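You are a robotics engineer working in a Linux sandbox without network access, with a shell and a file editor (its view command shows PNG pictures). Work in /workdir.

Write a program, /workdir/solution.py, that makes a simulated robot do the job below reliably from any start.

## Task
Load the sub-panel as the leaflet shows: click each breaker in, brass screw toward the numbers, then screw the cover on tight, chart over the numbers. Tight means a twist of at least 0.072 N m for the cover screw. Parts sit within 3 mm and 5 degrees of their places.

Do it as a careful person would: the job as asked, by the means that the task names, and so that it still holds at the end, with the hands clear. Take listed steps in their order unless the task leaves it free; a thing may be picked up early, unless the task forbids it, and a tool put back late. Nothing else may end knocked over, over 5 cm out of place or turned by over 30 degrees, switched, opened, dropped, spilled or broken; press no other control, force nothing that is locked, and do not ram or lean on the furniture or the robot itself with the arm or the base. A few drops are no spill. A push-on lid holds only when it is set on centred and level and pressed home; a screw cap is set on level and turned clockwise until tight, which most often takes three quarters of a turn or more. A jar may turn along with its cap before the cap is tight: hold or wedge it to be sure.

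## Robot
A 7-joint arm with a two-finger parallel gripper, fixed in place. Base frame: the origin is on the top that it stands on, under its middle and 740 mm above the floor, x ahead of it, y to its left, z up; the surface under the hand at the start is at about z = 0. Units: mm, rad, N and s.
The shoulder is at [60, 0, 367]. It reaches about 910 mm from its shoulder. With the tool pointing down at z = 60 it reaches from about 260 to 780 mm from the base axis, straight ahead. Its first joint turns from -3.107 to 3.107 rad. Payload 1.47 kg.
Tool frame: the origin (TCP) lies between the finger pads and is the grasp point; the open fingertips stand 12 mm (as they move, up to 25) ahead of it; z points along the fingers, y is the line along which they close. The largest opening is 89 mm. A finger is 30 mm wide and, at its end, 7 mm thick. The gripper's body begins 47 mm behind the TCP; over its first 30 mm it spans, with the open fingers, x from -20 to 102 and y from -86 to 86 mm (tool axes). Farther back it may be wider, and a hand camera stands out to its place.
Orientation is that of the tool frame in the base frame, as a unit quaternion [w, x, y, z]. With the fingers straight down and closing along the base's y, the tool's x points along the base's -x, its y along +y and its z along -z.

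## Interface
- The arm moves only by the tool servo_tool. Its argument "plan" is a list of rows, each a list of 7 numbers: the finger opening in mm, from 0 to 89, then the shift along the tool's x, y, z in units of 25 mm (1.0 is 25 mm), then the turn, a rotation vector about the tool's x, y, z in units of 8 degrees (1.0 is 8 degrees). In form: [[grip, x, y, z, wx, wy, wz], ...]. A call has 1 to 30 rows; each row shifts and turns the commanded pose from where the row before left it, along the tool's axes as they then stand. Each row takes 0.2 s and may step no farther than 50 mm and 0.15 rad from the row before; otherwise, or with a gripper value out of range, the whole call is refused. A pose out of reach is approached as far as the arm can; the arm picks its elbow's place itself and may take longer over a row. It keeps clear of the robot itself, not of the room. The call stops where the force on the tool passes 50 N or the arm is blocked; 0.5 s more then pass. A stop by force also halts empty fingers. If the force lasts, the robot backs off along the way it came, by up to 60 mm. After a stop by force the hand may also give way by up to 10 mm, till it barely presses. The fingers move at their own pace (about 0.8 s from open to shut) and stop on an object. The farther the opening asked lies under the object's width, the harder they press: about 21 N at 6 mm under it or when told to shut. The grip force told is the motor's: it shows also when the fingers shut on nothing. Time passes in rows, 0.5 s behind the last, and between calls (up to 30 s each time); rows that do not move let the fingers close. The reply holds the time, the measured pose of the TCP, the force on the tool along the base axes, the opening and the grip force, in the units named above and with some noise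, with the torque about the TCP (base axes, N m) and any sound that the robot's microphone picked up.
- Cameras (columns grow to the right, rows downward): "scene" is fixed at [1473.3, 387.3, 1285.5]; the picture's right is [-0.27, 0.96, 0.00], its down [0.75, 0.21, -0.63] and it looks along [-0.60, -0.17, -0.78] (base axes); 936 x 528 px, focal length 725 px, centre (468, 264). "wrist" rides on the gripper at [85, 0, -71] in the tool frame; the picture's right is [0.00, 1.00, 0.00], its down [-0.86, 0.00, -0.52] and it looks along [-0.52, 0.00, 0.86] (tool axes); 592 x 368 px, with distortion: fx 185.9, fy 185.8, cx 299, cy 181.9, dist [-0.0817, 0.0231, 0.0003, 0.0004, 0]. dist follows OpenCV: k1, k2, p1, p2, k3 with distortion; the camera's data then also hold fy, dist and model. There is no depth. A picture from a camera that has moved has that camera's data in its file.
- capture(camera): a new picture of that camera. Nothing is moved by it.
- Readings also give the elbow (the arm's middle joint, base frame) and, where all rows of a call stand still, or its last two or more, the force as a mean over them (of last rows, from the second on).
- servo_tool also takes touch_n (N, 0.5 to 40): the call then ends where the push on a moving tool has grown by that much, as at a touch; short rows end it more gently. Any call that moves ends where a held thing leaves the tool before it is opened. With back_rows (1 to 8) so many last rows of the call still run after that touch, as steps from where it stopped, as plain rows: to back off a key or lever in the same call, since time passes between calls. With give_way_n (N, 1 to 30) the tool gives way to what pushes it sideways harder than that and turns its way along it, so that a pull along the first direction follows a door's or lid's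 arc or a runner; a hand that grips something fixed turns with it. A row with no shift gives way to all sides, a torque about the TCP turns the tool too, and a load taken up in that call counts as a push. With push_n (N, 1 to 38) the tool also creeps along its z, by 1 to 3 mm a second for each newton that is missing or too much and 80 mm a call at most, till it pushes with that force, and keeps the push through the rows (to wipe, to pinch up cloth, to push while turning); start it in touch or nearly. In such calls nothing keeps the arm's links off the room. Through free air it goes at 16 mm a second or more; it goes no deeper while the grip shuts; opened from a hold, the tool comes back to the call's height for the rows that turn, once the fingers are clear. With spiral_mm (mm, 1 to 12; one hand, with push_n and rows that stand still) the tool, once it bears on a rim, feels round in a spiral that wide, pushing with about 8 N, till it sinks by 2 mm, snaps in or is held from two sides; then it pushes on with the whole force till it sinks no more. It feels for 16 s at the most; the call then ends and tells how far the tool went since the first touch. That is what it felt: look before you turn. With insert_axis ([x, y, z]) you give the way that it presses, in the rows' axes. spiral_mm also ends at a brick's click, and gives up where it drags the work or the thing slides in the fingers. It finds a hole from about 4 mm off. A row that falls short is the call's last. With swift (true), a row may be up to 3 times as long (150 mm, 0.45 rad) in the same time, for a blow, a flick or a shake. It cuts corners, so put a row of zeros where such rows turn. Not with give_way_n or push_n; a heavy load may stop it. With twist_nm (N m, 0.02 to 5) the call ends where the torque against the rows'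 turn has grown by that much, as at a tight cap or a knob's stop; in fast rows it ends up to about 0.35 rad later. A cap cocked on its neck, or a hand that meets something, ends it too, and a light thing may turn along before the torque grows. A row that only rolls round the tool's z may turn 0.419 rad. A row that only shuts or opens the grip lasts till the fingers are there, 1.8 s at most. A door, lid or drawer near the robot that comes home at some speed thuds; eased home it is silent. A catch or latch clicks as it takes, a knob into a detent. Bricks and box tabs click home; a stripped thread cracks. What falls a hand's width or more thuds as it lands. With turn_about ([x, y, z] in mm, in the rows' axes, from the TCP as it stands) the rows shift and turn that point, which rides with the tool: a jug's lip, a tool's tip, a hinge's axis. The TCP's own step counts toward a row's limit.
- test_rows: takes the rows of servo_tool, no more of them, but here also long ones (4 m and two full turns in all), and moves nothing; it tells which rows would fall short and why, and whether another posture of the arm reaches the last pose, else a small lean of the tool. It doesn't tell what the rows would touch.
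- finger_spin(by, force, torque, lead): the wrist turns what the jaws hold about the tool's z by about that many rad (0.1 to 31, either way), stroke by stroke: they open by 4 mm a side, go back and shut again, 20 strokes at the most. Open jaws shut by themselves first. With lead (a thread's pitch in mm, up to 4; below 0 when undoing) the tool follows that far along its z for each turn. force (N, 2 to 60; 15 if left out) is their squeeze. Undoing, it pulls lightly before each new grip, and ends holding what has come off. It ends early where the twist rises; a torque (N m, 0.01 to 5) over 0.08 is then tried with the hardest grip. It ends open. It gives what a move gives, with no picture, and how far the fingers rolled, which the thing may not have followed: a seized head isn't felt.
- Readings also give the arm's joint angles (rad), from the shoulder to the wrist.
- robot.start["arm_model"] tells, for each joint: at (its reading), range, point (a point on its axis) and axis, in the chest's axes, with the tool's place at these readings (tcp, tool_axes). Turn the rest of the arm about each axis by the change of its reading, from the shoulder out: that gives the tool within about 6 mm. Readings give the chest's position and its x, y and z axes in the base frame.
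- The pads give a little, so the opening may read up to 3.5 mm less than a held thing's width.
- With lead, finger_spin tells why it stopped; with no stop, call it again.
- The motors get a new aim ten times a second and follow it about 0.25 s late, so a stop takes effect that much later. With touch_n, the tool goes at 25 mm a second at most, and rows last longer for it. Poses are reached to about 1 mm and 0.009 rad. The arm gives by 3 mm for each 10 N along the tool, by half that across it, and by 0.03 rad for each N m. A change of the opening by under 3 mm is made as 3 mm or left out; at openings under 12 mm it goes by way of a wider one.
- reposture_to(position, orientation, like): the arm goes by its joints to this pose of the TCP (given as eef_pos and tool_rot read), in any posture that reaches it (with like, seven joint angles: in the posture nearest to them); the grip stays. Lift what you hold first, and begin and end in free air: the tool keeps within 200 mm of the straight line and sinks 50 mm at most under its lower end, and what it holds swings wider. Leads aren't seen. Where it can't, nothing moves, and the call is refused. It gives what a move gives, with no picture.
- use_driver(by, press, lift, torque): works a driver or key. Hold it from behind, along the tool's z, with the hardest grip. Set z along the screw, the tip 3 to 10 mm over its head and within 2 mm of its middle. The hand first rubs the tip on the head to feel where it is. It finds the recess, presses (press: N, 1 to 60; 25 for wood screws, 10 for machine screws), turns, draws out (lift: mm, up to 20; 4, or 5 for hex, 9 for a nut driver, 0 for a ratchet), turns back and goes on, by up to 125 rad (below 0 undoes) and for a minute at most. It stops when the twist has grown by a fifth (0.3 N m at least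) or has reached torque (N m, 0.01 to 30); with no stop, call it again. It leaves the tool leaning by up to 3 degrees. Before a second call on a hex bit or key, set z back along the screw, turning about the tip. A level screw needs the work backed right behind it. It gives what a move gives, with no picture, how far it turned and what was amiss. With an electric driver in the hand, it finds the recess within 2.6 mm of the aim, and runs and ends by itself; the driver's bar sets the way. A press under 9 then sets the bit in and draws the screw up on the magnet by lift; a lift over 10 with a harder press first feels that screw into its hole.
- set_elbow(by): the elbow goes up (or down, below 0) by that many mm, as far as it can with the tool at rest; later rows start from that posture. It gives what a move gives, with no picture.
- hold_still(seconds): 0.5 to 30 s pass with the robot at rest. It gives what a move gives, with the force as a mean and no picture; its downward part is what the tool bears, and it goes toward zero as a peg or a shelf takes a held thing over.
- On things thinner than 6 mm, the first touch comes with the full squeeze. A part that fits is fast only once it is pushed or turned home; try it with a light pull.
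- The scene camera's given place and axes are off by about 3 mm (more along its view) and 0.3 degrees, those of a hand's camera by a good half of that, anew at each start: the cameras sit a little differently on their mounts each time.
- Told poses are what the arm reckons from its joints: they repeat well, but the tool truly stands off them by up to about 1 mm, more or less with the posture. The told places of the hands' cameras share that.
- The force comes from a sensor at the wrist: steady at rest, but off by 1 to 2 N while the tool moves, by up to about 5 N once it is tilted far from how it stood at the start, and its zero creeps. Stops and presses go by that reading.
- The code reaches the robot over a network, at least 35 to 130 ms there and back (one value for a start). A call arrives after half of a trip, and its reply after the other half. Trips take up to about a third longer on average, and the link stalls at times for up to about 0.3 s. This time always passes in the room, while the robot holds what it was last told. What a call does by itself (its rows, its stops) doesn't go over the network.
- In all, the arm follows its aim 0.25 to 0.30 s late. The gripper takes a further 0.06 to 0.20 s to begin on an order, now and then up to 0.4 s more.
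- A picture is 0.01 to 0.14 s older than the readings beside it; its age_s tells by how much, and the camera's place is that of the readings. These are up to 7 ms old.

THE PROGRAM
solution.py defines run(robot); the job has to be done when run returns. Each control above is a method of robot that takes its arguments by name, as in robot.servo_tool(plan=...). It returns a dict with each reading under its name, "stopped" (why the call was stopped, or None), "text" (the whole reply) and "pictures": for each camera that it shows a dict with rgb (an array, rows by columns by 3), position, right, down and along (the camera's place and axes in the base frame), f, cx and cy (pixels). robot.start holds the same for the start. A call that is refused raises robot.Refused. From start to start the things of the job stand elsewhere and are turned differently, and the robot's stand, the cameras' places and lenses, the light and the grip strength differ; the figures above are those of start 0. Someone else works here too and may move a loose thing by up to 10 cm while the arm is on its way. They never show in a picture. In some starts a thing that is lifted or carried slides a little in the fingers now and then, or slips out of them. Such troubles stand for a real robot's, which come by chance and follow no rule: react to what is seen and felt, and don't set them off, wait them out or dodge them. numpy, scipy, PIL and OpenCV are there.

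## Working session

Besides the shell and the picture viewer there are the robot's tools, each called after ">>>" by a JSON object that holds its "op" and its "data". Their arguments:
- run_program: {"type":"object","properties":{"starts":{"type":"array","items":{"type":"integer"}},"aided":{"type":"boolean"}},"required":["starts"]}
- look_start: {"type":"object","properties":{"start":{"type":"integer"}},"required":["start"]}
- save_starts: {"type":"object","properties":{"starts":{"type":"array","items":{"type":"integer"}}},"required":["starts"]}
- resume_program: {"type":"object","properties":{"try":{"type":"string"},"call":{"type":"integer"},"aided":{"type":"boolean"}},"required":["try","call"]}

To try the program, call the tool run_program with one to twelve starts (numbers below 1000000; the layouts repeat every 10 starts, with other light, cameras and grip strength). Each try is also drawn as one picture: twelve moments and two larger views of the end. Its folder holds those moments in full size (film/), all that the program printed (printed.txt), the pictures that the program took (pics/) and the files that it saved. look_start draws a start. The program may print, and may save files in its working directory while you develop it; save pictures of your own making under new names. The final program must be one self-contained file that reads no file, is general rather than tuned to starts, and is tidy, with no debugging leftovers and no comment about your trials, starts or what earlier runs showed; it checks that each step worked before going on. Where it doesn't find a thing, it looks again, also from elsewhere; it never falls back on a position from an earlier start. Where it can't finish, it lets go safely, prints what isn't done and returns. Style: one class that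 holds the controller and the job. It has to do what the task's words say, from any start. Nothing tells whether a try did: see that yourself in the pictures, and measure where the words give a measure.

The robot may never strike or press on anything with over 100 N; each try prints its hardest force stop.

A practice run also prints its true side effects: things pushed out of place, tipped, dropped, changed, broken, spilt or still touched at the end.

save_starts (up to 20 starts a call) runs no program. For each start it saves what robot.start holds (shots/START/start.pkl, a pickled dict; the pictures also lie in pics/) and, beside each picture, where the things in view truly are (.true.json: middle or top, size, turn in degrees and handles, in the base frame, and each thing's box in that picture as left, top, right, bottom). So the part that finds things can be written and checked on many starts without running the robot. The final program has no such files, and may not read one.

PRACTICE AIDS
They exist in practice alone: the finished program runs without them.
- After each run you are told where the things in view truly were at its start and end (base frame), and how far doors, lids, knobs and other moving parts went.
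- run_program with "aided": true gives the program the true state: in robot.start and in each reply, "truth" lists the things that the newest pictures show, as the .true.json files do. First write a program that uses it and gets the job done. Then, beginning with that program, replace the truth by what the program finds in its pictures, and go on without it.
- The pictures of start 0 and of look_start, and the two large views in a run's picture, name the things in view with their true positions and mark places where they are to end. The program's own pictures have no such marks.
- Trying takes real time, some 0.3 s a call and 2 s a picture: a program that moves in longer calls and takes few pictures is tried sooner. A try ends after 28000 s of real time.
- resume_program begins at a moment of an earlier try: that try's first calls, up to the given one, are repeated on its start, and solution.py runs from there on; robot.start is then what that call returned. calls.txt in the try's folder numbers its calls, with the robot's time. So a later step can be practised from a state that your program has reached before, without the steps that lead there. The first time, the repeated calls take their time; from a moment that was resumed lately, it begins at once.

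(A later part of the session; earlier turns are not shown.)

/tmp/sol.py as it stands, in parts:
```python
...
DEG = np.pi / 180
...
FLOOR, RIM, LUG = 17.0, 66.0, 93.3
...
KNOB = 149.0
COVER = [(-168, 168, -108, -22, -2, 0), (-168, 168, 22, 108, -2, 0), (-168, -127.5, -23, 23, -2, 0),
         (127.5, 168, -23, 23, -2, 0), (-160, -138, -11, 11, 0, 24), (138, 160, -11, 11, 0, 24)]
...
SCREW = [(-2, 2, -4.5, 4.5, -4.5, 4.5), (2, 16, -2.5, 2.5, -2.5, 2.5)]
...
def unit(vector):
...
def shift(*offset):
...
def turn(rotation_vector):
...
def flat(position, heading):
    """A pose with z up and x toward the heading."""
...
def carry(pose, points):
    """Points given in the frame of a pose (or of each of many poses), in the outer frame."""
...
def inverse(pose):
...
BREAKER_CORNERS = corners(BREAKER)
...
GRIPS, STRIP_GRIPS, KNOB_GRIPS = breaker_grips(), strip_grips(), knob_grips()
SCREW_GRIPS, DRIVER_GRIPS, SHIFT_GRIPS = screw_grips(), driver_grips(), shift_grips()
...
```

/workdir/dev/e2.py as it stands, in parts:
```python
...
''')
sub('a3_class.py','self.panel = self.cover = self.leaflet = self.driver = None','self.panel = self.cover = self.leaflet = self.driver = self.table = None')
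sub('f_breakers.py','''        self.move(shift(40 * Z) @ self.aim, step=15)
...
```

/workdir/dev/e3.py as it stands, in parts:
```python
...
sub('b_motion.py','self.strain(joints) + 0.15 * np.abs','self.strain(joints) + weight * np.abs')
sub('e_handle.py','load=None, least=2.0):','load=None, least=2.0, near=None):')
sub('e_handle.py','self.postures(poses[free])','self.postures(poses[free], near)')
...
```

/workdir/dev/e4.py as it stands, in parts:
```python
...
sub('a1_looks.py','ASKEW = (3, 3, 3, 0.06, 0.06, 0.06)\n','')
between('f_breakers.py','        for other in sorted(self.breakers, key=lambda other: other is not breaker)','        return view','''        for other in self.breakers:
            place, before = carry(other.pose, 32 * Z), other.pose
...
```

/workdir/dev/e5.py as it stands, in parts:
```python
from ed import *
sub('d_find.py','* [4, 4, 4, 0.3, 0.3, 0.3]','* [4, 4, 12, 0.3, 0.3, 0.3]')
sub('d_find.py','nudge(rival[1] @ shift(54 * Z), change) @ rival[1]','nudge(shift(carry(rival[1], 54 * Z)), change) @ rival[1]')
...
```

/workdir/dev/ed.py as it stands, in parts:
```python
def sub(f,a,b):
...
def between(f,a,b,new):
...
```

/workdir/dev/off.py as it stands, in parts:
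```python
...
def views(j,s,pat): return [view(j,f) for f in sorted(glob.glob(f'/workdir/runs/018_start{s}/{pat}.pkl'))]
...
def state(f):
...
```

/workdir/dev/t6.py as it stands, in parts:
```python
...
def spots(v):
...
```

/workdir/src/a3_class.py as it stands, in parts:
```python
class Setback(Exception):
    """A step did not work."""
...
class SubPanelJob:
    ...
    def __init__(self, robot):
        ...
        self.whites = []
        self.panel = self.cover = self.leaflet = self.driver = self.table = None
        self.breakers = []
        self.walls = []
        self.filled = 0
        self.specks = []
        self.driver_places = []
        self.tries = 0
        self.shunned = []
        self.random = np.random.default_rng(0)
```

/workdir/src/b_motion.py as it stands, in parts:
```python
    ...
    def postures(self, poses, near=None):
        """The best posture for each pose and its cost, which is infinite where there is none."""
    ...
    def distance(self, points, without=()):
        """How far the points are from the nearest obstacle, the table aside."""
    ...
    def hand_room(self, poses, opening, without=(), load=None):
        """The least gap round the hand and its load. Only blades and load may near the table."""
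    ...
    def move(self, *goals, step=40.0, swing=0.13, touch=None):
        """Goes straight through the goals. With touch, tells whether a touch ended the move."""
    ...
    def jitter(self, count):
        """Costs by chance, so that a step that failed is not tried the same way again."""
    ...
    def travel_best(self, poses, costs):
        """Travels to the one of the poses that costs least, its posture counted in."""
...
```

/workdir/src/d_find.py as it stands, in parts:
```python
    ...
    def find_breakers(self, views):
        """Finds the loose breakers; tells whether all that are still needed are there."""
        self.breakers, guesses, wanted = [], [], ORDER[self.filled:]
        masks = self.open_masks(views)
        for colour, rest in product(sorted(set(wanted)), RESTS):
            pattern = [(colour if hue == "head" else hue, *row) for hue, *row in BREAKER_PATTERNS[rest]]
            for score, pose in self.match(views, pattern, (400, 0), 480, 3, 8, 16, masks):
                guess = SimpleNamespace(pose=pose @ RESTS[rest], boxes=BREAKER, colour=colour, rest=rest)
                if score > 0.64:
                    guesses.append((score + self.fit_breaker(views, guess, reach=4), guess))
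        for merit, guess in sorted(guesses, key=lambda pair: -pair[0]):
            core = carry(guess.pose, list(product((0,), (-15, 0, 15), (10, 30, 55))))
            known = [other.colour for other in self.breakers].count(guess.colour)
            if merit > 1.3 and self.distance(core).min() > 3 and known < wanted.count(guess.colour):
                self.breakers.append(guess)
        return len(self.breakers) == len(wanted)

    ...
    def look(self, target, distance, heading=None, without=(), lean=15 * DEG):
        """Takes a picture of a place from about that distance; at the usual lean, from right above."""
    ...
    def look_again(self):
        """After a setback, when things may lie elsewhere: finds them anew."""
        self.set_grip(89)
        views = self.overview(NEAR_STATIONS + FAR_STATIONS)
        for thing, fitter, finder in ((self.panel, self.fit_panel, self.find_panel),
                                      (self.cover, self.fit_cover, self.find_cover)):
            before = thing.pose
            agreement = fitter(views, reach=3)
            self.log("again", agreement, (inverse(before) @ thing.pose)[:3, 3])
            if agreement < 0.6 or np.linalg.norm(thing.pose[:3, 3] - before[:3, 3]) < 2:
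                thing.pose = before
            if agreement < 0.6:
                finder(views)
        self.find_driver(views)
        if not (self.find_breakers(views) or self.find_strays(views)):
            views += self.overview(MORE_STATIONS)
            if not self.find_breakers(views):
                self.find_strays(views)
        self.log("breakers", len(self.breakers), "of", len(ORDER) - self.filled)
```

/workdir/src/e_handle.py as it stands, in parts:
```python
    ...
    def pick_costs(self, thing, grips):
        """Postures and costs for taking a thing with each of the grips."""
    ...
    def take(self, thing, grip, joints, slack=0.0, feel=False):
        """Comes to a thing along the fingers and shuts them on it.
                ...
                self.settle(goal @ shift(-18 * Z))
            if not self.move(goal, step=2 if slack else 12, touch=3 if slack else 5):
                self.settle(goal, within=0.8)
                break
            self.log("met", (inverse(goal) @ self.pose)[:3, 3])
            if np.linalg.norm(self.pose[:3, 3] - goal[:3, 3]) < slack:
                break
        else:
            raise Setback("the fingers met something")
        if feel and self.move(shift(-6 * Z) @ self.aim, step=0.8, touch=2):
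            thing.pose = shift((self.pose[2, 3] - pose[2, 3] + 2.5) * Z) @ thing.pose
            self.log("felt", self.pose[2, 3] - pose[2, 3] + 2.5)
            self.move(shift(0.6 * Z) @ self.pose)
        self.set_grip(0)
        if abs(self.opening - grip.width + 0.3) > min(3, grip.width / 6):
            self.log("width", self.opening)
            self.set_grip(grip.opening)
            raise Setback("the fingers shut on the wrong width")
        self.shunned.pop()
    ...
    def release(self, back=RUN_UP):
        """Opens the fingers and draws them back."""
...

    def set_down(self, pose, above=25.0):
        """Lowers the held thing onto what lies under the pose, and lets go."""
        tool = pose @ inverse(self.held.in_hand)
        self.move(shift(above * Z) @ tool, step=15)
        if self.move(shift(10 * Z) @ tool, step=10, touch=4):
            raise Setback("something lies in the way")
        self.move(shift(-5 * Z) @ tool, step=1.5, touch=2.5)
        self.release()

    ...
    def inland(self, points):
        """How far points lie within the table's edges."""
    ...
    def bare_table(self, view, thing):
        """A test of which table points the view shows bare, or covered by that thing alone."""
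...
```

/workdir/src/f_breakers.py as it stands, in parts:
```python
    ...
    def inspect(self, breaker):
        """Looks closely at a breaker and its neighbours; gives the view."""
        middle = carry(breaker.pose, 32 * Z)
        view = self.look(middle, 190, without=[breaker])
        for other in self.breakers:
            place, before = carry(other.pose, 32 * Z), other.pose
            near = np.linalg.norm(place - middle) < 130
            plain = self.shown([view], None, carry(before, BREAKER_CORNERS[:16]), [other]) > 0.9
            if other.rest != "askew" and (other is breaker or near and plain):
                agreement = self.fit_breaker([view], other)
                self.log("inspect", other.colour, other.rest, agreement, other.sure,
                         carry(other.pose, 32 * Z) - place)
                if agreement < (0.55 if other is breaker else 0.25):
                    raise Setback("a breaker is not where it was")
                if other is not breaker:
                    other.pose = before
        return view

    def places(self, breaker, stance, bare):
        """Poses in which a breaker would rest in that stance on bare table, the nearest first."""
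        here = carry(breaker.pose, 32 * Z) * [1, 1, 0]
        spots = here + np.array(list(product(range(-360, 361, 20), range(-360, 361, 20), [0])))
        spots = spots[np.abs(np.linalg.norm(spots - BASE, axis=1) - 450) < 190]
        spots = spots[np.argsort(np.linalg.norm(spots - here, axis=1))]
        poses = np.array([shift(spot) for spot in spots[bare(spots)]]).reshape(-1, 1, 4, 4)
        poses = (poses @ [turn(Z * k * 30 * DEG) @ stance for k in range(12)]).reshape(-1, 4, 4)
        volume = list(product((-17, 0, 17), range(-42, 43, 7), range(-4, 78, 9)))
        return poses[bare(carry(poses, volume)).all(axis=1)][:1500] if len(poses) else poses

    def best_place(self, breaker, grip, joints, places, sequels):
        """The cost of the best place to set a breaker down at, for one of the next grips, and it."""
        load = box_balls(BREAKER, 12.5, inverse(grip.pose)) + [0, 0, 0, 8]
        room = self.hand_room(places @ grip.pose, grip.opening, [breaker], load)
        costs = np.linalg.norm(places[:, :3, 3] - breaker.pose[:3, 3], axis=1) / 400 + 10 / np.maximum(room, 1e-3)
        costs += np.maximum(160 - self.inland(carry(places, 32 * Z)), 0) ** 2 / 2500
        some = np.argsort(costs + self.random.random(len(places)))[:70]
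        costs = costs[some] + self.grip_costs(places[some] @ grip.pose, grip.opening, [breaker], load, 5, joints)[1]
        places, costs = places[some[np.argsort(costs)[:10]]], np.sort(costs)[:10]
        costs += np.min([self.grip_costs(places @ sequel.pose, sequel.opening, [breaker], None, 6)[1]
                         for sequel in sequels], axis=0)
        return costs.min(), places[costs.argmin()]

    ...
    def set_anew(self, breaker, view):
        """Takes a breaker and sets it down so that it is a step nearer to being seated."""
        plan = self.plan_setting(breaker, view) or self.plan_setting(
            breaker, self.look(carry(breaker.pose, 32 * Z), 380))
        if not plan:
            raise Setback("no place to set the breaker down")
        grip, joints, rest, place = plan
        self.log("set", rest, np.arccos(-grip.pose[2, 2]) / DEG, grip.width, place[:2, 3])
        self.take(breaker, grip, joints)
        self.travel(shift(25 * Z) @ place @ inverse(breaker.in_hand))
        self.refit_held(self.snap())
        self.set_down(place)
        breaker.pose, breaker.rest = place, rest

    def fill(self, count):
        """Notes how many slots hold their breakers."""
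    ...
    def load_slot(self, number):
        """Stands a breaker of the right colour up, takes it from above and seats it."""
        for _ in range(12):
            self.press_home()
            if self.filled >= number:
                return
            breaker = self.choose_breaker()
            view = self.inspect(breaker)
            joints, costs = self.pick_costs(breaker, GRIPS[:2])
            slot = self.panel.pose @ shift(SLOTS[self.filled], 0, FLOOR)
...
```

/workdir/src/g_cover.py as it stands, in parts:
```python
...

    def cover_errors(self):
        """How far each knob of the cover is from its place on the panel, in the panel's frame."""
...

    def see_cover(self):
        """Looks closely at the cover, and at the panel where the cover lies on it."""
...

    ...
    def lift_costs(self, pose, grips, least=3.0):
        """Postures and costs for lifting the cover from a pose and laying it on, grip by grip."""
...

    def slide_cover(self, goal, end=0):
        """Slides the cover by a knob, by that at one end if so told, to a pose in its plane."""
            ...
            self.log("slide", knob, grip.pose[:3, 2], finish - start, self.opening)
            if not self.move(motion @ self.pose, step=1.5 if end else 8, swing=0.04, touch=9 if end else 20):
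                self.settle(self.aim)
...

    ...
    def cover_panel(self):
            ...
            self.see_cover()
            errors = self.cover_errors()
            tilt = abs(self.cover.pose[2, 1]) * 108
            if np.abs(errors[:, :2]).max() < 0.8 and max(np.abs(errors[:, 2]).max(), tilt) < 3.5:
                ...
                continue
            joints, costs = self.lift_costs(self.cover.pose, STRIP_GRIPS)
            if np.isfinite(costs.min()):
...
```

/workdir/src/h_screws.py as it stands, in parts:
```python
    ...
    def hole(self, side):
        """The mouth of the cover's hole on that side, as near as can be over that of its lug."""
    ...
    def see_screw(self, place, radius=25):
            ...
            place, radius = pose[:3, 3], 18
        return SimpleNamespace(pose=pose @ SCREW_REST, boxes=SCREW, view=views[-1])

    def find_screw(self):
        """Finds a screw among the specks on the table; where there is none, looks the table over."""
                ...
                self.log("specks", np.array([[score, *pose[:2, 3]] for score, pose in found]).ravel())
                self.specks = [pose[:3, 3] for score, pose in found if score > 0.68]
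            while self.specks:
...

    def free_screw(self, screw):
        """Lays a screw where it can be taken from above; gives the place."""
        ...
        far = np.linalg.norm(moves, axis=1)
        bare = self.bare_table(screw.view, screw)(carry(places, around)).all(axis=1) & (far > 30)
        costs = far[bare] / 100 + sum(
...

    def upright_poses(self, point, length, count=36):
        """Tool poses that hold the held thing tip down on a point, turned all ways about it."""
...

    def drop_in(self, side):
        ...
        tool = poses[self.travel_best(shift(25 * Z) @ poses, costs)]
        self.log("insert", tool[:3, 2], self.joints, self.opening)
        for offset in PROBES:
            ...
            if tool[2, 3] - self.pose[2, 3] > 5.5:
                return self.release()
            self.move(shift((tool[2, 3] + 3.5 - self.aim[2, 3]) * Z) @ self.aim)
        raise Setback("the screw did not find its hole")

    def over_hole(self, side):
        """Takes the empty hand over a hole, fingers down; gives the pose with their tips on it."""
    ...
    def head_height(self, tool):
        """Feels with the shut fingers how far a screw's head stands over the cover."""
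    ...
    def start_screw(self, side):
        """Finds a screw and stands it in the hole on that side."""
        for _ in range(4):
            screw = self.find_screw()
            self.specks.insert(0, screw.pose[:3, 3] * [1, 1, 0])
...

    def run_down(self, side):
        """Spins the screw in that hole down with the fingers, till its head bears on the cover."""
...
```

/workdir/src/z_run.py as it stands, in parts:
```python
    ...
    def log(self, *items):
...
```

```bash
cd /workdir/dev; cat > /tmp/e.py <<'EOF'
from ed import *
sub('e_handle.py','''            raise Setback("the fingers met something")
''','''            raise Setback("the fingers met something")
        thing.pose = goal @ inverse(grip.pose)
''')
sub('e_handle.py','''    def set_down(self, pose, above=25.0):
        """Lowers the held thing onto what lies under the pose, and lets go."""''','''    def set_down(self, pose, above=25.0, early=10.0):
        """Lowers the held thing onto what lies under the pose, which it may meet so early, and lets go."""''')
sub('e_handle.py','''        if self.move(shift(10 * Z) @ tool, step=10, touch=4):
            raise Setback("something lies in the way")
        self.move(shift(-5 * Z) @ tool, step=1.5, touch=2.5)
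''','''        if not self.move(shift(10 * Z) @ tool, step=10, touch=4):
            self.move(shift(-5 * Z) @ tool, step=1.5, touch=2.5)
        self.log("down", self.pose[2, 3] - tool[2, 3])
        if self.pose[2, 3] - tool[2, 3] > early:
            raise Setback("something lies in the way")
''')
sub('f_breakers.py','''        self.set_down(place)
''','''        self.set_down(place, early=5.5)
''')
between('f_breakers.py','''        poses = np.array([shift(spot) for spot in spots[bare(spots)]])''','''    def best_place''','''        poses = np.array([shift(spot) for spot in spots[bare(spots)]]).reshape(-1, 1, 4, 4)
        poses = (poses @ [turn(Z * k * 30 * DEG) for k in range(12)]).reshape(-1, 4, 4)
        x, y, _ = carry(stance, BREAKER_CORNERS).T
        foot = list(product(np.arange(x.min() - 5, x.max() + 8, 5), np.arange(y.min() - 5, y.max() + 8, 5), [0]))
        return poses[bare(carry(poses, foot)).all(axis=1)][:1500] @ stance if len(poses) else poses

''')
# doubted
sub('f_breakers.py','''                    raise Setback("a breaker is not where it was")''','''                    self.doubted.append(place)
                    raise Setback("a breaker is not where it was")''')
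sub('a3_class.py','''        self.shunned = []
''','''        self.shunned = []
        self.doubted = []
''')
sub('d_find.py','''            if merit > 1.3 and self.distance(core).min() > 3 and known < wanted.count(guess.colour):''','''            doubted = any(np.linalg.norm(carry(guess.pose, 32 * Z) - place) < 12 for place in self.doubted)
            if merit > 1.3 and self.distance(core).min() > 3 and known < wanted.count(guess.colour) and not doubted:''')
sub('d_find.py','''        self.log("breakers", len''','''        self.doubted = []
        self.log("breakers", len''')
# cover
between('g_cover.py','''    def cover_errors(self):''','''    def see_cover''','''    def cover_errors(self, reach=KNOB * X):
        """How far two opposite points of the cover, its knobs unless told, are from their places on the panel."""
        points = np.array([reach, -reach])
        return carry(inverse(self.panel.pose) @ self.cover.pose, points) - points - (RIM + 2) * Z

''')
between('g_cover.py','''            errors = self.cover_errors()
            tilt''','''            joints, costs = self.lift_costs(self.cover.pose, STRIP_GRIPS)''','''            knobs, holes = self.cover_errors(), self.cover_errors(LUG * Y)
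            level = np.abs([knobs[:, 2], holes[:, 2]]).max() < 3.5
            if level and np.linalg.norm(holes[:, :2], axis=1).max() < 1 + count / 12:
                return
            if np.abs(knobs).max() < 40:
                hanging = not level and np.abs(knobs[:, :2]).max() < 1.5
                aside = self.random.uniform(-1, 1, 2) * hanging
                end = (1, -1)[np.argmax(np.abs(knobs[:, 1]) + knobs[:, 2] / 10)]
                self.slide_cover(self.panel.pose @ shift(*aside, RIM + 2), end, 4 if level or hanging else 9)
                continue
''')
sub('g_cover.py','''        for _ in range(12):
            self.see_cover()''','''        for count in range(12):
            self.see_cover()''')
sub('g_cover.py','''def slide_cover(self, goal, end=0):''','''def slide_cover(self, goal, end=0, force=20):''')
sub('g_cover.py','''touch=9 if end else 20):''','''touch=force):''')
# screws
between('h_screws.py','''    def upright_poses''','''        self.log("insert"''','''    def upright_poses(self, point, length, count=36, lean=0.0):
        """Tool poses that hold the held thing tip down on a point, turned all ways about it."""
        tip = turn(Y * np.pi / 2) @ shift(-length * X) @ inverse(self.held.in_hand)
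        tip = turn(unit(np.cross(Z, tip[:3, 2])) * lean) @ tip
        return np.array([flat(point, heading) @ tip for heading in np.arange(count) * 2 * np.pi / count])

    def drop_in(self, side):
        """Feels with the held screw for the hole on that side, and lets it drop in."""
        leans = np.array([0, 6, 12]) * DEG
        poses = np.vstack([self.upright_poses(self.hole(side), 16, 72, lean) for lean in leans])
        room = np.min([self.hand_room(shift(x, y, 0) @ poses, 22) for x, y in product((-3, 3), repeat=2)], axis=0)
        costs = 12 * np.repeat(leans, 72) + 8 / np.maximum(room, 1e-3) + self.postures(poses)[1] / 2
        costs[(room < 2) | (self.hand_room(shift(-8 * Z) @ poses, 22) < 0.3)] = np.inf
        tool = poses[self.travel_best(shift(25 * Z) @ poses, costs + self.jitter(len(poses)))]
''')
sub('h_screws.py','''                return self.release()
''','''                self.release(0)
                return self.move(shift(30 * Z) @ self.aim, step=10)
''')
between('h_screws.py','''        for _ in range(4):
            screw = self.find_screw()''','''    def run_down''','''        for count in range(6):
            if (count or self.tries) and self.head_height(self.over_hole(side)) > 2.5:
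                return
            screw = self.find_screw()
            self.specks.insert(0, screw.pose[:3, 3] * [1, 1, 0])
            joints, costs = self.pick_costs(screw, SCREW_GRIPS[:1])
            if np.isfinite(costs[0]):
                self.take(screw, SCREW_GRIPS[0], joints[0], feel=True)
                self.specks.pop(0)
                self.drop_in(side)
            else:
                self.specks[0] = self.free_screw(screw) * [1, 1, 0]
        raise Setback("no screw stays in the hole")

''')
sub('h_screws.py','''for score, pose in found if score > 0.68]''','''for score, pose in found if score > 0.68 and self.inland(pose[:3, 3]) > 5]''')
sub('h_screws.py','''        bare = self.bare_table(screw.view, screw)(carry(places, around)).all(axis=1) & (far > 30)''','''        bare = self.bare_table(self.look(screw.pose[:3, 3], 300), screw)(carry(places, around)).all(axis=1) & (far > 30)''')
sub('h_screws.py',''', boxes=SCREW, view=views[-1])''',''', boxes=SCREW)''')
EOF
./py /tmp/e.py; ls /workdir/runs; cat > /tmp/e.py <<'EOF'
from off import *
for s in range(50,60):
    fs=sorted(glob.glob(f'/workdir/runs/031_start{s}/ck_*.pkl'),key=lambda f:int(f.split('_')[-1][:-4]))
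    j=state(fs[1]); j.breakers=[]; j.fill(10); j.cover.boxes=COVER; j.cover.pose=j.panel.pose@shift(0,0,68); j.walls=[]
    j.held=SimpleNamespace(boxes=SCREW,in_hand=inverse(SCREW_GRIPS[0].pose))
    for side in (1,-1):
        self=j
        leans = np.array([0, 6, 12]) * DEG
        poses = np.vstack([self.upright_poses(self.hole(side), 16, 72, lean) for lean in leans])
        room = np.min([self.hand_room(shift(x, y, 0) @ poses, 22) for x, y in product((-3, 3), repeat=2)], axis=0)
        costs = 12 * np.repeat(leans, 72) + 8 / np.maximum(room, 1e-3) + self.postures(poses)[1] / 2
        costs[(room < 2) | (self.hand_room(shift(-8 * Z) @ poses, 22) < 0.3)] = np.inf
        k=costs.argmin()
        print(s,side,np.isfinite(costs).reshape(3,72).sum(1),k//72,round(costs[k],2),round(room[k],1),poses[k][:3,2],poses[k+72 if k<144 else k][:3,2])
EOF
./py /tmp/e.py
```

```text
002_start1
003_start0
004_start0
005_start0
006_start4
007_start0
007_start5
008_start0
009_start0
010_start0
011_start0
012_start0
013_start0
014_start0
015_start0
016_start0
017_start0
018_start20
018_start21
018_start22
018_start23
018_start24
018_start25
018_start26
018_start27
018_start28
018_start29
019_start30
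020_start30
021_start32
021_start35
021_start38
021_start39
022_start38
023_start31
023_start32
023_start35
023_start38
023_start39
024_start40
024_start41
024_start42
024_start43
024_start44
024_start46
024_start47
025_start35
026_start35
027_start35
028_start35
029_start35
030_start35
031_start50
031_start51
031_start52
031_start53
031_start54
031_start55
031_start56
031_start57
031_start58
031_start59
032_start56
033_start52
034_start52
50 1 [11 16 38] 0 1.55 11.3 [ 0.09 -0.98 -0.17] [ 0.08 -0.96 -0.27]
50 -1 [ 7  8 18] 0 2.55 11.3 [ 0.34  0.93 -0.17] [ 0.33  0.91 -0.27]
51 1 [10 15 34] 0 1.61 11.3 [-0.   -0.99 -0.17] [-0.   -0.96 -0.27]
51 -1 [ 8 10 20] 0 2.56 11.3 [ 0.34  0.93 -0.17] [ 0.33  0.91 -0.27]
52 1 [28 30 45] 0 2.22 11.3 [ 0.89  0.42 -0.17] [ 0.87  0.41 -0.27]
52 -1 [ 2  4 18] 0 1.66 11.3 [-0.34 -0.93 -0.17] [-0.33 -0.91 -0.27]
53 1 [15 21 40] 0 1.51 11.3 [ 0.09 -0.98 -0.17] [ 0.08 -0.96 -0.27]
53 -1 [ 5  7 17] 0 2.62 11.3 [ 0.34  0.93 -0.17] [ 0.33  0.91 -0.27]
54 1 [ 8 14 31] 0 1.55 11.3 [ 0.09 -0.98 -0.17] [ 0.08 -0.96 -0.27]
54 -1 [ 9 10 21] 0 2.38 10.8 [ 0.42  0.89 -0.17] [ 0.41  0.87 -0.27]
55 1 [11 17 32] 0 1.58 11.3 [-0.09 -0.98 -0.17] [-0.08 -0.96 -0.27]
55 -1 [ 5  7 17] 0 2.62 11.3 [ 0.34  0.93 -0.17] [ 0.33  0.91 -0.27]
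56 1 [ 9 14 29] 0 1.6 11.3 [-0.09 -0.98 -0.17] [-0.08 -0.96 -0.27]
56 -1 [ 6  7 18] 0 2.59 11.3 [ 0.42  0.89 -0.17] [ 0.41  0.87 -0.27]
57 1 [11 17 34] 0 2.13 11.3 [-0.   -0.99 -0.17] [-0.   -0.96 -0.27]
57 -1 [ 7  7 18] 0 2.32 11.3 [ 0.42  0.89 -0.17] [ 0.41  0.87 -0.27]
58 1 [ 2  3 14] 0 1.61 10.6 [ 0.42 -0.89 -0.17] [ 0.41 -0.87 -0.27]
58 -1 [27 31 41] 0 2.14 11.3 [ 0.57  0.81 -0.17] [ 0.55  0.79 -0.27]
59 1 [13 18 32] 0 1.57 11.3 [-0.09 -0.98 -0.17] [-0.08 -0.96 -0.27]
59 -1 [10 12 24] 0 2.61 11.3 [ 0.34  0.93 -0.17] [ 0.33  0.91 -0.27]
```

```bash
cd /workdir/dev; python3 build.py; python3 -c "import ast;ast.parse(open('/workdir/solution.py').read())"; tail -3 /workdir/solution.py | cut -c1-200
```

```text
    print('filled', j.filled, 'calls', j.robot.n)
MODEL={'arm_model': {'at': [-0.95155, -0.21293, 0.09303, 2.40489, 0.02409, 0.94946, 2.26736], 'range': [[-3.05433, 3.05433], [-2.02458, 2.05949], [-3.05433, 3.05433], [-0.05236, 3.15905], [-3.05433, 3
STATE=''
```

>>> {"op": "run_program", "data": {"starts": [60,61,62,63,64,65,66,67,68,69], "aided": true}}

```text
start 60: the program ran to its end; ended at 1841 s after 1049 calls; force stops 0; side effects: none; picture: runs/035_start60/film.png
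truly, at the start (base frame, mm): grey sub-panel middle [605.0, 89.0, 33.0], turned 45.0 degrees; sub-panel cover middle [741.0, 437.0, 29.0], turned 119.0 degrees; twenty amp breaker middle [294.0, -316.0, 12.0], turned -46.0 degrees; ground fault breaker middle [362.0, -12.0, 12.0], turned 56.0 degrees; ground fault breaker middle [339.0, 141.0, 12.0], turned 40.0 degrees; fifteen amp breaker middle [460.0, 206.0, 12.0], turned 157.0 degrees; twenty amp breaker middle [530.0, -163.0, 12.0], turned 58.0 degrees; fifteen amp breaker middle [357.0, -209.0, 12.0], turned -41.0 degrees; ground fault breaker middle [185.0, -74.0, 37.0], turned -30.0 degrees; fifteen amp breaker middle [268.0, 62.0, 12.0], turned 53.0 degrees; twenty amp breaker middle [463.0, -264.0, 12.0], turned 166.0 degrees; fifteen amp breaker middle [343.0, -111.0, 37.0], turned 43.0 degrees; cover screw middle [436.0, -345.0, 4.0], turned -75.0 degrees; cover screw middle [408.0, 82.0, 4.0], turned 0.0 degrees; leaflet middle [277.0, 314.0, 133.0], turned 43.0 degrees
truly, at the end (base frame, mm): grey sub-panel middle [605.0, 89.0, 33.0], turned 45.0 degrees; sub-panel cover middle [605.0, 90.0, 79.0], turned 45.0 degrees; twenty amp breaker middle [668.0, 151.0, 53.0], turned 45.0 degrees; ground fault breaker middle [560.0, 44.0, 53.0], turned 45.0 degrees; ground fault breaker middle [632.0, 115.0, 53.0], turned 45.0 degrees; fifteen amp breaker middle [614.0, 98.0, 53.0], turned 45.0 degrees; twenty amp breaker middle [596.0, 80.0, 53.0], turned 45.0 degrees; fifteen amp breaker middle [650.0, 133.0, 53.0], turned 45.0 degrees; ground fault breaker middle [542.0, 26.0, 53.0], turned 45.0 degrees; fifteen amp breaker middle [686.0, 169.0, 53.0], turned 45.0 degrees; twenty amp breaker middle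 [524.0, 8.0, 53.0], turned 45.0 degrees; fifteen amp breaker middle [578.0, 62.0, 53.0], turned 45.0 degrees; cover screw middle [670.0, 23.0, 63.0], turned -137.0 degrees
The sub-panel is loaded and its cover is screwed on tight.
filled 10 calls 1049

start 61: the program ran to its end; ended at 1544 s after 981 calls; force stops 0; side effects: none; picture: runs/035_start61/film.png
truly, at the start (base frame, mm): grey sub-panel middle [576.0, 122.0, 33.0], turned 45.0 degrees; sub-panel cover middle [741.0, 464.0, 29.0], turned 154.0 degrees; twenty amp breaker middle [301.0, -309.0, 12.0], turned 114.0 degrees; ground fault breaker middle [335.0, 136.0, 12.0], turned -14.0 degrees; ground fault breaker middle [459.0, -141.0, 12.0], turned -6.0 degrees; fifteen amp breaker middle [295.0, 29.0, 12.0], turned -134.0 degrees; twenty amp breaker middle [294.0, -142.0, 12.0], turned -121.0 degrees; fifteen amp breaker middle [501.0, -211.0, 12.0], turned -21.0 degrees; ground fault breaker middle [379.0, -45.0, 12.0], turned 98.0 degrees; fifteen amp breaker middle [407.0, 221.0, 12.0], turned -42.0 degrees; twenty amp breaker middle [434.0, -279.0, 12.0], turned 157.0 degrees; fifteen amp breaker middle [207.0, -191.0, 12.0], turned -160.0 degrees; cover screw middle [260.0, -248.0, 4.0], turned -46.0 degrees; cover screw middle [227.0, 121.0, 4.0], turned 38.0 degrees; leaflet middle [278.0, 366.0, 133.0], turned 42.0 degrees
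truly, at the end (base frame, mm): grey sub-panel middle [576.0, 122.0, 33.0], turned 45.0 degrees; sub-panel cover middle [575.0, 122.0, 79.0], turned 45.0 degrees; twenty amp breaker middle [495.0, 42.0, 53.0], turned 45.0 degrees; ground fault breaker middle [603.0, 149.0, 53.0], turned 45.0 degrees; ground fault breaker middle [531.0, 77.0, 53.0], turned 45.0 degrees; fifteen amp breaker middle [549.0, 95.0, 53.0], turned 45.0 degrees; twenty amp breaker middle [567.0, 113.0, 53.0], turned 45.0 degrees; fifteen amp breaker middle [621.0, 167.0, 53.0], turned 45.0 degrees; ground fault breaker middle [513.0, 59.0, 53.0], turned 45.0 degrees; fifteen amp breaker middle [657.0, 203.0, 53.0], turned 45.0 degrees; twenty amp breaker middle [639.0, 185.0, 53.0], turned 45.0 degrees; fifteen amp breaker middle [585.0, 131.0, 53.0], turned 45.0 degrees; cover screw middle [260.0, -249.0, 3.0], turned -99.0 degrees
Stopped, as the fingers shut on the wrong width. Not done: start the upper screw; start the lower screw; run down the upper screw; run down the lower screw; tighten the upper screw; tighten the lower screw; put the driver back; make sure of the breakers.
filled 10 calls 980

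start 62: the program ran to its end; ended at 1536 s after 1040 calls; force stops 0; side effects: none; picture: runs/035_start62/film.png
truly, at the start (base frame, mm): grey sub-panel middle [534.0, -184.0, 33.0], turned 95.0 degrees; sub-panel cover middle [895.0, -140.0, 26.0], turned -66.0 degrees; twenty amp breaker middle [3.0, -406.0, 12.0], turned 94.0 degrees; ground fault breaker middle [131.0, -453.0, 12.0], turned -86.0 degrees; ground fault breaker middle [331.0, -164.0, 12.0], turned -37.0 degrees; fifteen amp breaker middle [201.0, -141.0, 37.0], turned 0.0 degrees; twenty amp breaker middle [196.0, -43.0, 12.0], turned 3.0 degrees; fifteen amp breaker middle [217.0, -337.0, 12.0], turned 174.0 degrees; ground fault breaker middle [211.0, -234.0, 12.0], turned 177.0 degrees; fifteen amp breaker middle [331.0, -282.0, 12.0], turned 125.0 degrees; twenty amp breaker middle [107.0, -329.0, 37.0], turned 91.0 degrees; fifteen amp breaker middle [295.0, -401.0, 12.0], turned 2.0 degrees; cover screw middle [29.0, -321.0, 4.0], turned 131.0 degrees; leaflet middle [379.0, 129.0, 133.0], turned 0.0 degrees; cross screwdriver middle [473.0, -404.0, 15.0], turned 7.0 degrees
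truly, at the end (base frame, mm): grey sub-panel middle [534.0, -184.0, 33.0], turned 95.0 degrees; sub-panel cover middle [534.0, -185.0, 79.0], turned 95.0 degrees; twenty amp breaker middle [535.0, -197.0, 53.0], turned 95.0 degrees; ground fault breaker middle [540.0, -247.0, 53.0], turned 95.0 degrees; ground fault breaker middle [531.0, -146.0, 53.0], turned 95.0 degrees; fifteen amp breaker middle [538.0, -222.0, 53.0], turned 95.0 degrees; twenty amp breaker middle [526.0, -96.0, 53.0], turned 95.0 degrees; fifteen amp breaker middle [529.0, -121.0, 53.0], turned 95.0 degrees; ground fault breaker middle [542.0, -273.0, 53.0], turned 95.0 degrees; fifteen amp breaker middle [524.0, -70.0, 53.0], turned 95.0 degrees; twenty amp breaker middle [544.0, -298.0, 53.0], turned 95.0 degrees; fifteen amp breaker middle [533.0, -171.0, 53.0], turned 95.0 degrees; cross screwdriver middle [473.0, -404.0, 15.0], turned 7.0 degrees
Stopped, as no place to lay the screw down. Not done: start the lower screw; run down the upper screw; run down the lower screw; tighten the upper screw; tighten the lower screw; put the driver back; make sure of the breakers.
filled 10 calls 1038

start 63: the program ran to its end; ended at 1933 s after 1107 calls; force stops 0; side effects: none; picture: runs/035_start63/film.png
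truly, at the start (base frame, mm): grey sub-panel middle [605.0, 18.0, 33.0], turned 45.0 degrees; sub-panel cover middle [812.0, 270.0, 29.0], turned -58.0 degrees; twenty amp breaker middle [510.0, -275.0, 12.0], turned -71.0 degrees; ground fault breaker middle [326.0, -431.0, 12.0], turned -120.0 degrees; ground fault breaker middle [354.0, -70.0, 12.0], turned -60.0 degrees; fifteen amp breaker middle [216.0, -258.0, 37.0], turned 130.0 degrees; twenty amp breaker middle [440.0, 138.0, 12.0], turned 77.0 degrees; fifteen amp breaker middle [289.0, -316.0, 12.0], turned -51.0 degrees; ground fault breaker middle [444.0, -151.0, 12.0], turned -24.0 degrees; fifteen amp breaker middle [339.0, 62.0, 12.0], turned 105.0 degrees; twenty amp breaker middle [450.0, -382.0, 12.0], turned -84.0 degrees; fifteen amp breaker middle [326.0, -214.0, 12.0], turned -38.0 degrees; cover screw middle [360.0, -275.0, 4.0], turned 46.0 degrees; cover screw middle [397.0, 5.0, 4.0], turned -72.0 degrees; cross screwdriver middle [753.0, -54.0, 15.0], turned 41.0 degrees
truly, at the end (base frame, mm): grey sub-panel middle [605.0, 18.0, 33.0], turned 45.0 degrees; sub-panel cover middle [605.0, 17.0, 79.0], turned 45.0 degrees; twenty amp breaker middle [524.0, -63.0, 53.0], turned 45.0 degrees; ground fault breaker middle [542.0, -45.0, 53.0], turned 45.0 degrees; ground fault breaker middle [560.0, -27.0, 53.0], turned 45.0 degrees; fifteen amp breaker middle [578.0, -9.0, 53.0], turned 45.0 degrees; twenty amp breaker middle [668.0, 81.0, 53.0], turned 45.0 degrees; fifteen amp breaker middle [650.0, 63.0, 53.0], turned 45.0 degrees; ground fault breaker middle [632.0, 45.0, 53.0], turned 45.0 degrees; fifteen amp breaker middle [614.0, 27.0, 53.0], turned 45.0 degrees; twenty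 amp breaker middle [596.0, 9.0, 53.0], turned 45.0 degrees; fifteen amp breaker middle [686.0, 99.0, 53.0], turned 45.0 degrees; cover screw middle [670.0, -47.0, 63.0], turned -136.0 degrees
Stopped, as no way to shift the driver. Not done: tighten the upper screw; tighten the lower screw; put the driver back; make sure of the breakers.
filled 10 calls 1107

start 64: the program ran to its end; ended at 269 s after 152 calls; force stops 0; side effects: none; picture: runs/035_start64/film.png
truly, at the start (base frame, mm): grey sub-panel middle [573.0, 119.0, 33.0], turned 44.0 degrees; sub-panel cover middle [756.0, 476.0, 29.0], turned 44.0 degrees; twenty amp breaker middle [357.0, -172.0, 12.0], turned -21.0 degrees; ground fault breaker middle [260.0, 35.0, 12.0], turned -55.0 degrees; ground fault breaker middle [213.0, -181.0, 12.0], turned 135.0 degrees; fifteen amp breaker middle [545.0, -181.0, 12.0], turned 171.0 degrees; twenty amp breaker middle [465.0, -92.0, 12.0], turned -134.0 degrees; fifteen amp breaker middle [437.0, -143.0, 37.0], turned 43.0 degrees; ground fault breaker middle [472.0, 278.0, 12.0], turned 179.0 degrees; fifteen amp breaker middle [380.0, -20.0, 12.0], turned -93.0 degrees; twenty amp breaker middle [256.0, -293.0, 12.0], turned 67.0 degrees; fifteen amp breaker middle [295.0, -83.0, 12.0], turned -115.0 degrees; cover screw middle [320.0, -161.0, 4.0], turned 163.0 degrees; cover screw middle [323.0, 156.0, 4.0], turned -24.0 degrees; cross screwdriver middle [699.0, 13.0, 15.0], turned 55.0 degrees
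truly, at the end (base frame, mm): grey sub-panel middle [574.0, 119.0, 33.0], turned 44.0 degrees; sub-panel cover middle [756.0, 476.0, 29.0], turned 44.0 degrees; twenty amp breaker middle [357.0, -172.0, 12.0], turned -21.0 degrees; ground fault breaker middle [247.0, 52.0, 12.0], turned -53.0 degrees; ground fault breaker middle [509.0, 57.0, 53.0], turned 44.0 degrees; fifteen amp breaker middle [545.0, -181.0, 12.0], turned 171.0 degrees; twenty amp breaker middle [465.0, -92.0, 12.0], turned -134.0 degrees; fifteen amp breaker middle [437.0, -143.0, 37.0], turned 43.0 degrees; ground fault breaker middle [472.0, 278.0, 12.0], turned 179.0 degrees; fifteen amp breaker middle [380.0, -20.0, 12.0], turned -93.0 degrees; twenty amp breaker middle [491.0, 40.0, 53.0], turned 44.0 degrees; fifteen amp breaker middle [295.0, -83.0, 12.0], turned -115.0 degrees; cover screw middle [320.0, -161.0, 4.0], turned 163.0 degrees; cover screw middle [323.0, 156.0, 4.0], turned -24.0 degrees; leaflet middle [347.0, 430.0, 133.0], turned 50.0 degrees
~~~~~~~~^^^^^^^^^^^^^^^^^^^^^^^^^^^^^^^^^^^^^^^^^^^
  File "solution.py", line 838, in fit
    clarity = np.concatenate([mark[3] for mark in marks])
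ValueError: need at least one array to concatenate

filled 2 calls 152

start 65: the program ran to its end; ended at 2130 s after 1341 calls; force stops 0; side effects: none; picture: runs/035_start65/film.png
truly, at the start (base frame, mm): grey sub-panel middle [605.0, 18.0, 33.0], turned 45.0 degrees; sub-panel cover middle [749.0, 326.0, 29.0], turned -46.0 degrees; twenty amp breaker middle [352.0, -429.0, 12.0], turned -29.0 degrees; ground fault breaker middle [348.0, -80.0, 12.0], turned 35.0 degrees; ground fault breaker middle [523.0, -220.0, 12.0], turned -58.0 degrees; fifteen amp breaker middle [365.0, 57.0, 12.0], turned -159.0 degrees; twenty amp breaker middle [473.0, -348.0, 12.0], turned -48.0 degrees; fifteen amp breaker middle [281.0, -356.0, 12.0], turned 49.0 degrees; ground fault breaker middle [564.0, 250.0, 12.0], turned 46.0 degrees; fifteen amp breaker middle [489.0, 187.0, 12.0], turned 54.0 degrees; twenty amp breaker middle [429.0, -272.0, 12.0], turned 132.0 degrees; fifteen amp breaker middle [349.0, -241.0, 12.0], turned 121.0 degrees; cover screw middle [413.0, 87.0, 4.0], turned -174.0 degrees; cross screwdriver middle [682.0, -121.0, 15.0], turned 38.0 degrees
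truly, at the end (base frame, mm): grey sub-panel middle [605.0, 18.0, 33.0], turned 45.0 degrees; sub-panel cover middle [749.0, 326.0, 29.0], turned -46.0 degrees; twenty amp breaker middle [524.0, -63.0, 53.0], turned 45.0 degrees; ground fault breaker middle [542.0, -45.0, 53.0], turned 45.0 degrees; ground fault breaker middle [632.0, 45.0, 53.0], turned 45.0 degrees; fifteen amp breaker middle [650.0, 63.0, 53.0], turned 45.0 degrees; twenty amp breaker middle [596.0, 9.0, 53.0], turned 45.0 degrees; fifteen amp breaker middle [578.0, -9.0, 53.0], turned 45.0 degrees; ground fault breaker middle [560.0, -27.0, 53.0], turned 45.0 degrees; fifteen amp breaker middle [522.0, 264.0, 34.0], turned -76.0 degrees; twenty amp breaker middle [668.0, 81.0, 53.0], turned 45.0 degrees; fifteen amp breaker middle [614.0, 27.0, 53.0], turned 45.0 degrees; cross screwdriver middle [682.0, -121.0, 15.0], turned 38.0 degrees
Stopped, as no blue breaker is in sight. Not done: click breaker 10 in; lay the cover on; make sure of the breakers; start the upper screw; start the lower screw; run down the upper screw; run down the lower screw; tighten the upper screw; tighten the lower screw; put the driver back; make sure of the breakers.
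filled 9 calls 1341

start 66: the program ran to its end; ended at 2076 s after 1161 calls; force stops 0; side effects: none; picture: runs/035_start66/film.png
truly, at the start (base frame, mm): grey sub-panel middle [603.0, 31.0, 33.0], turned 43.0 degrees; sub-panel cover middle [792.0, 365.0, 29.0], turned 153.0 degrees; twenty amp breaker middle [512.0, -278.0, 12.0], turned 16.0 degrees; ground fault breaker middle [246.0, -252.0, 12.0], turned 144.0 degrees; ground fault breaker middle [477.0, -163.0, 37.0], turned 119.0 degrees; fifteen amp breaker middle [338.0, 26.0, 12.0], turned 94.0 degrees; twenty amp breaker middle [349.0, -464.0, 12.0], turned 53.0 degrees; fifteen amp breaker middle [417.0, -108.0, 12.0], turned 35.0 degrees; ground fault breaker middle [503.0, 195.0, 12.0], turned -75.0 degrees; fifteen amp breaker middle [217.0, -49.0, 12.0], turned -95.0 degrees; twenty amp breaker middle [444.0, -358.0, 12.0], turned -11.0 degrees; fifteen amp breaker middle [390.0, -231.0, 12.0], turned 121.0 degrees; cover screw middle [325.0, -375.0, 4.0], turned 61.0 degrees; cover screw middle [314.0, -174.0, 4.0], turned 130.0 degrees
truly, at the end (base frame, mm): grey sub-panel middle [603.0, 31.0, 33.0], turned 43.0 degrees; sub-panel cover middle [603.0, 31.0, 79.0], turned 43.0 degrees; twenty amp breaker middle [668.0, 92.0, 53.0], turned 43.0 degrees; ground fault breaker middle [557.0, -12.0, 53.0], turned 43.0 degrees; ground fault breaker middle [538.0, -29.0, 53.0], turned 43.0 degrees; fifteen amp breaker middle [650.0, 75.0, 53.0], turned 43.0 degrees; twenty amp breaker middle [594.0, 23.0, 53.0], turned 43.0 degrees; fifteen amp breaker middle [613.0, 40.0, 53.0], turned 43.0 degrees; ground fault breaker middle [631.0, 57.0, 53.0], turned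 43.0 degrees; fifteen amp breaker middle [687.0, 109.0, 53.0], turned 43.0 degrees; twenty amp breaker middle [520.0, -47.0, 53.0], turned 43.0 degrees; fifteen amp breaker middle [576.0, 5.0, 53.0], turned 43.0 degrees; cover screw middle [666.0, -36.0, 63.0], turned -141.0 degrees
The sub-panel is loaded and its cover is screwed on tight.
filled 10 calls 1161

start 67: the program ran to its end; ended at 2137 s after 1198 calls; force stops 0; side effects: none; picture: runs/035_start67/film.png
truly, at the start (base frame, mm): grey sub-panel middle [600.0, 30.0, 33.0], turned 42.0 degrees; sub-panel cover middle [833.0, 232.0, 29.0], turned 131.0 degrees; twenty amp breaker middle [439.0, -351.0, 12.0], turned 99.0 degrees; ground fault breaker middle [294.0, -276.0, 37.0], turned 50.0 degrees; ground fault breaker middle [547.0, -203.0, 37.0], turned 52.0 degrees; fifteen amp breaker middle [442.0, -145.0, 12.0], turned 36.0 degrees; twenty amp breaker middle [279.0, 20.0, 12.0], turned 52.0 degrees; fifteen amp breaker middle [472.0, -249.0, 37.0], turned 43.0 degrees; ground fault breaker middle [531.0, 241.0, 12.0], turned -11.0 degrees; fifteen amp breaker middle [263.0, -323.0, 12.0], turned 52.0 degrees; twenty amp breaker middle [538.0, -301.0, 12.0], turned 13.0 degrees; fifteen amp breaker middle [346.0, -197.0, 12.0], turned -85.0 degrees; cover screw middle [413.0, 58.0, 4.0], turned -159.0 degrees; cover screw middle [333.0, -363.0, 4.0], turned -164.0 degrees
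truly, at the end (base frame, mm): grey sub-panel middle [601.0, 30.0, 33.0], turned 42.0 degrees; sub-panel cover middle [600.0, 30.0, 79.0], turned 42.0 degrees; twenty amp breaker middle [516.0, -47.0, 53.0], turned 42.0 degrees; ground fault breaker middle [629.0, 56.0, 53.0], turned 42.0 degrees; ground fault breaker middle [535.0, -30.0, 53.0], turned 42.0 degrees; fifteen amp breaker middle [685.0, 107.0, 53.0], turned 42.0 degrees; twenty amp breaker middle [667.0, 90.0, 53.0], turned 42.0 degrees; fifteen amp breaker middle [573.0, 4.0, 53.0], turned 42.0 degrees; ground fault breaker middle [554.0, -13.0, 53.0], turned 42.0 degrees; fifteen amp breaker middle [610.0, 38.0, 53.0], turned 42.0 degrees; twenty amp breaker middle [591.0, 21.0, 53.0], turned 42.0 degrees; fifteen amp breaker middle [648.0, 73.0, 53.0], turned 42.0 degrees; cover screw middle [663.0, -38.0, 63.0], turned 169.0 degrees; cross screwdriver middle [674.0, -109.0, 15.0], turned 42.0 degrees
The sub-panel is loaded and its cover is screwed on tight.
filled 10 calls 1198

start 68: the program ran to its end; ended at 1904 s after 978 calls; force stops 0; side effects: none; picture: runs/035_start68/film.png
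truly, at the start (base frame, mm): grey sub-panel middle [614.0, 119.0, 33.0], turned -44.0 degrees; sub-panel cover middle [817.0, 369.0, 28.0], turned -69.0 degrees; twenty amp breaker middle [360.0, -431.0, 12.0], turned 105.0 degrees; ground fault breaker middle [576.0, -258.0, 12.0], turned -72.0 degrees; ground fault breaker middle [343.0, -240.0, 12.0], turned -86.0 degrees; fifteen amp breaker middle [292.0, -51.0, 37.0], turned 24.0 degrees; twenty amp breaker middle [447.0, -358.0, 12.0], turned 43.0 degrees; fifteen amp breaker middle [511.0, -253.0, 12.0], turned 107.0 degrees; ground fault breaker middle [248.0, -330.0, 12.0], turned -123.0 degrees; fifteen amp breaker middle [425.0, -138.0, 12.0], turned 16.0 degrees; twenty amp breaker middle [568.0, -82.0, 12.0], turned -42.0 degrees; fifteen amp breaker middle [474.0, 6.0, 12.0], turned 76.0 degrees; cover screw middle [345.0, 104.0, 4.0], turned -150.0 degrees; cover screw middle [532.0, -163.0, 3.0], turned 178.0 degrees; leaflet middle [291.0, 239.0, 133.0], turned 49.0 degrees
truly, at the end (base frame, mm): grey sub-panel middle [615.0, 119.0, 33.0], turned -44.0 degrees; sub-panel cover middle [614.0, 118.0, 79.0], turned -44.0 degrees; twenty amp breaker middle [605.0, 127.0, 53.0], turned -44.0 degrees; ground fault breaker middle [642.0, 92.0, 53.0], turned -44.0 degrees; ground fault breaker middle [550.0, 180.0, 53.0], turned -44.0 degrees; fifteen amp breaker middle [587.0, 145.0, 53.0], turned -44.0 degrees; twenty amp breaker middle [531.0, 198.0, 53.0], turned -44.0 degrees; fifteen amp breaker middle [660.0, 75.0, 53.0], turned -44.0 degrees; ground fault breaker middle [569.0, 163.0, 53.0], turned -44.0 degrees; fifteen amp breaker middle [624.0, 110.0, 53.0], turned -44.0 degrees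; twenty amp breaker middle [679.0, 57.0, 53.0], turned -44.0 degrees; fifteen amp breaker middle [697.0, 39.0, 53.0], turned -44.0 degrees; cover screw middle [678.0, 185.0, 63.0], turned 78.0 degrees
The sub-panel is loaded and its cover is screwed on tight.
filled 10 calls 976

start 69: the program ran to its end; ended at 2262 s after 1275 calls; force stops 0; side effects: none; picture: runs/035_start69/film.png
truly, at the start (base frame, mm): grey sub-panel middle [534.0, 88.0, 33.0], turned 45.0 degrees; sub-panel cover middle [795.0, 377.0, 26.0], turned 123.0 degrees; twenty amp breaker middle [278.0, -340.0, 12.0], turned -122.0 degrees; ground fault breaker middle [128.0, -190.0, 12.0], turned -123.0 degrees; ground fault breaker middle [518.0, -191.0, 12.0], turned 81.0 degrees; fifteen amp breaker middle [305.0, -200.0, 12.0], turned -133.0 degrees; twenty amp breaker middle [298.0, -41.0, 12.0], turned -81.0 degrees; fifteen amp breaker middle [339.0, 128.0, 12.0], turned -48.0 degrees; ground fault breaker middle [195.0, 42.0, 12.0], turned -98.0 degrees; fifteen amp breaker middle [452.0, 252.0, 12.0], turned 133.0 degrees; twenty amp breaker middle [431.0, -264.0, 12.0], turned 112.0 degrees; fifteen amp breaker middle [398.0, -104.0, 12.0], turned 147.0 degrees; cover screw middle [391.0, -201.0, 4.0], turned 32.0 degrees; cover screw middle [220.0, -209.0, 4.0], turned -87.0 degrees; cross screwdriver middle [659.0, -26.0, 15.0], turned 53.0 degrees; leaflet middle [311.0, 388.0, 133.0], turned 42.0 degrees
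truly, at the end (base frame, mm): grey sub-panel middle [534.0, 88.0, 33.0], turned 45.0 degrees; sub-panel cover middle [533.0, 89.0, 79.0], turned 45.0 degrees; twenty amp breaker middle [453.0, 8.0, 53.0], turned 45.0 degrees; ground fault breaker middle [489.0, 44.0, 53.0], turned 45.0 degrees; ground fault breaker middle [471.0, 26.0, 53.0], turned 45.0 degrees; fifteen amp breaker middle [507.0, 62.0, 53.0], turned 45.0 degrees; twenty amp breaker middle [597.0, 151.0, 53.0], turned 45.0 degrees; fifteen amp breaker middle [543.0, 97.0, 53.0], turned 45.0 degrees; ground fault breaker middle [561.0, 115.0, 53.0], turned 45.0 degrees; fifteen amp breaker middle [579.0, 133.0, 53.0], turned 45.0 degrees; twenty amp breaker middle [525.0, 80.0, 53.0], turned 45.0 degrees; fifteen amp breaker middle [615.0, 169.0, 53.0], turned 45.0 degrees
The sub-panel is loaded and its cover is screwed on tight.
filled 10 calls 1275
```

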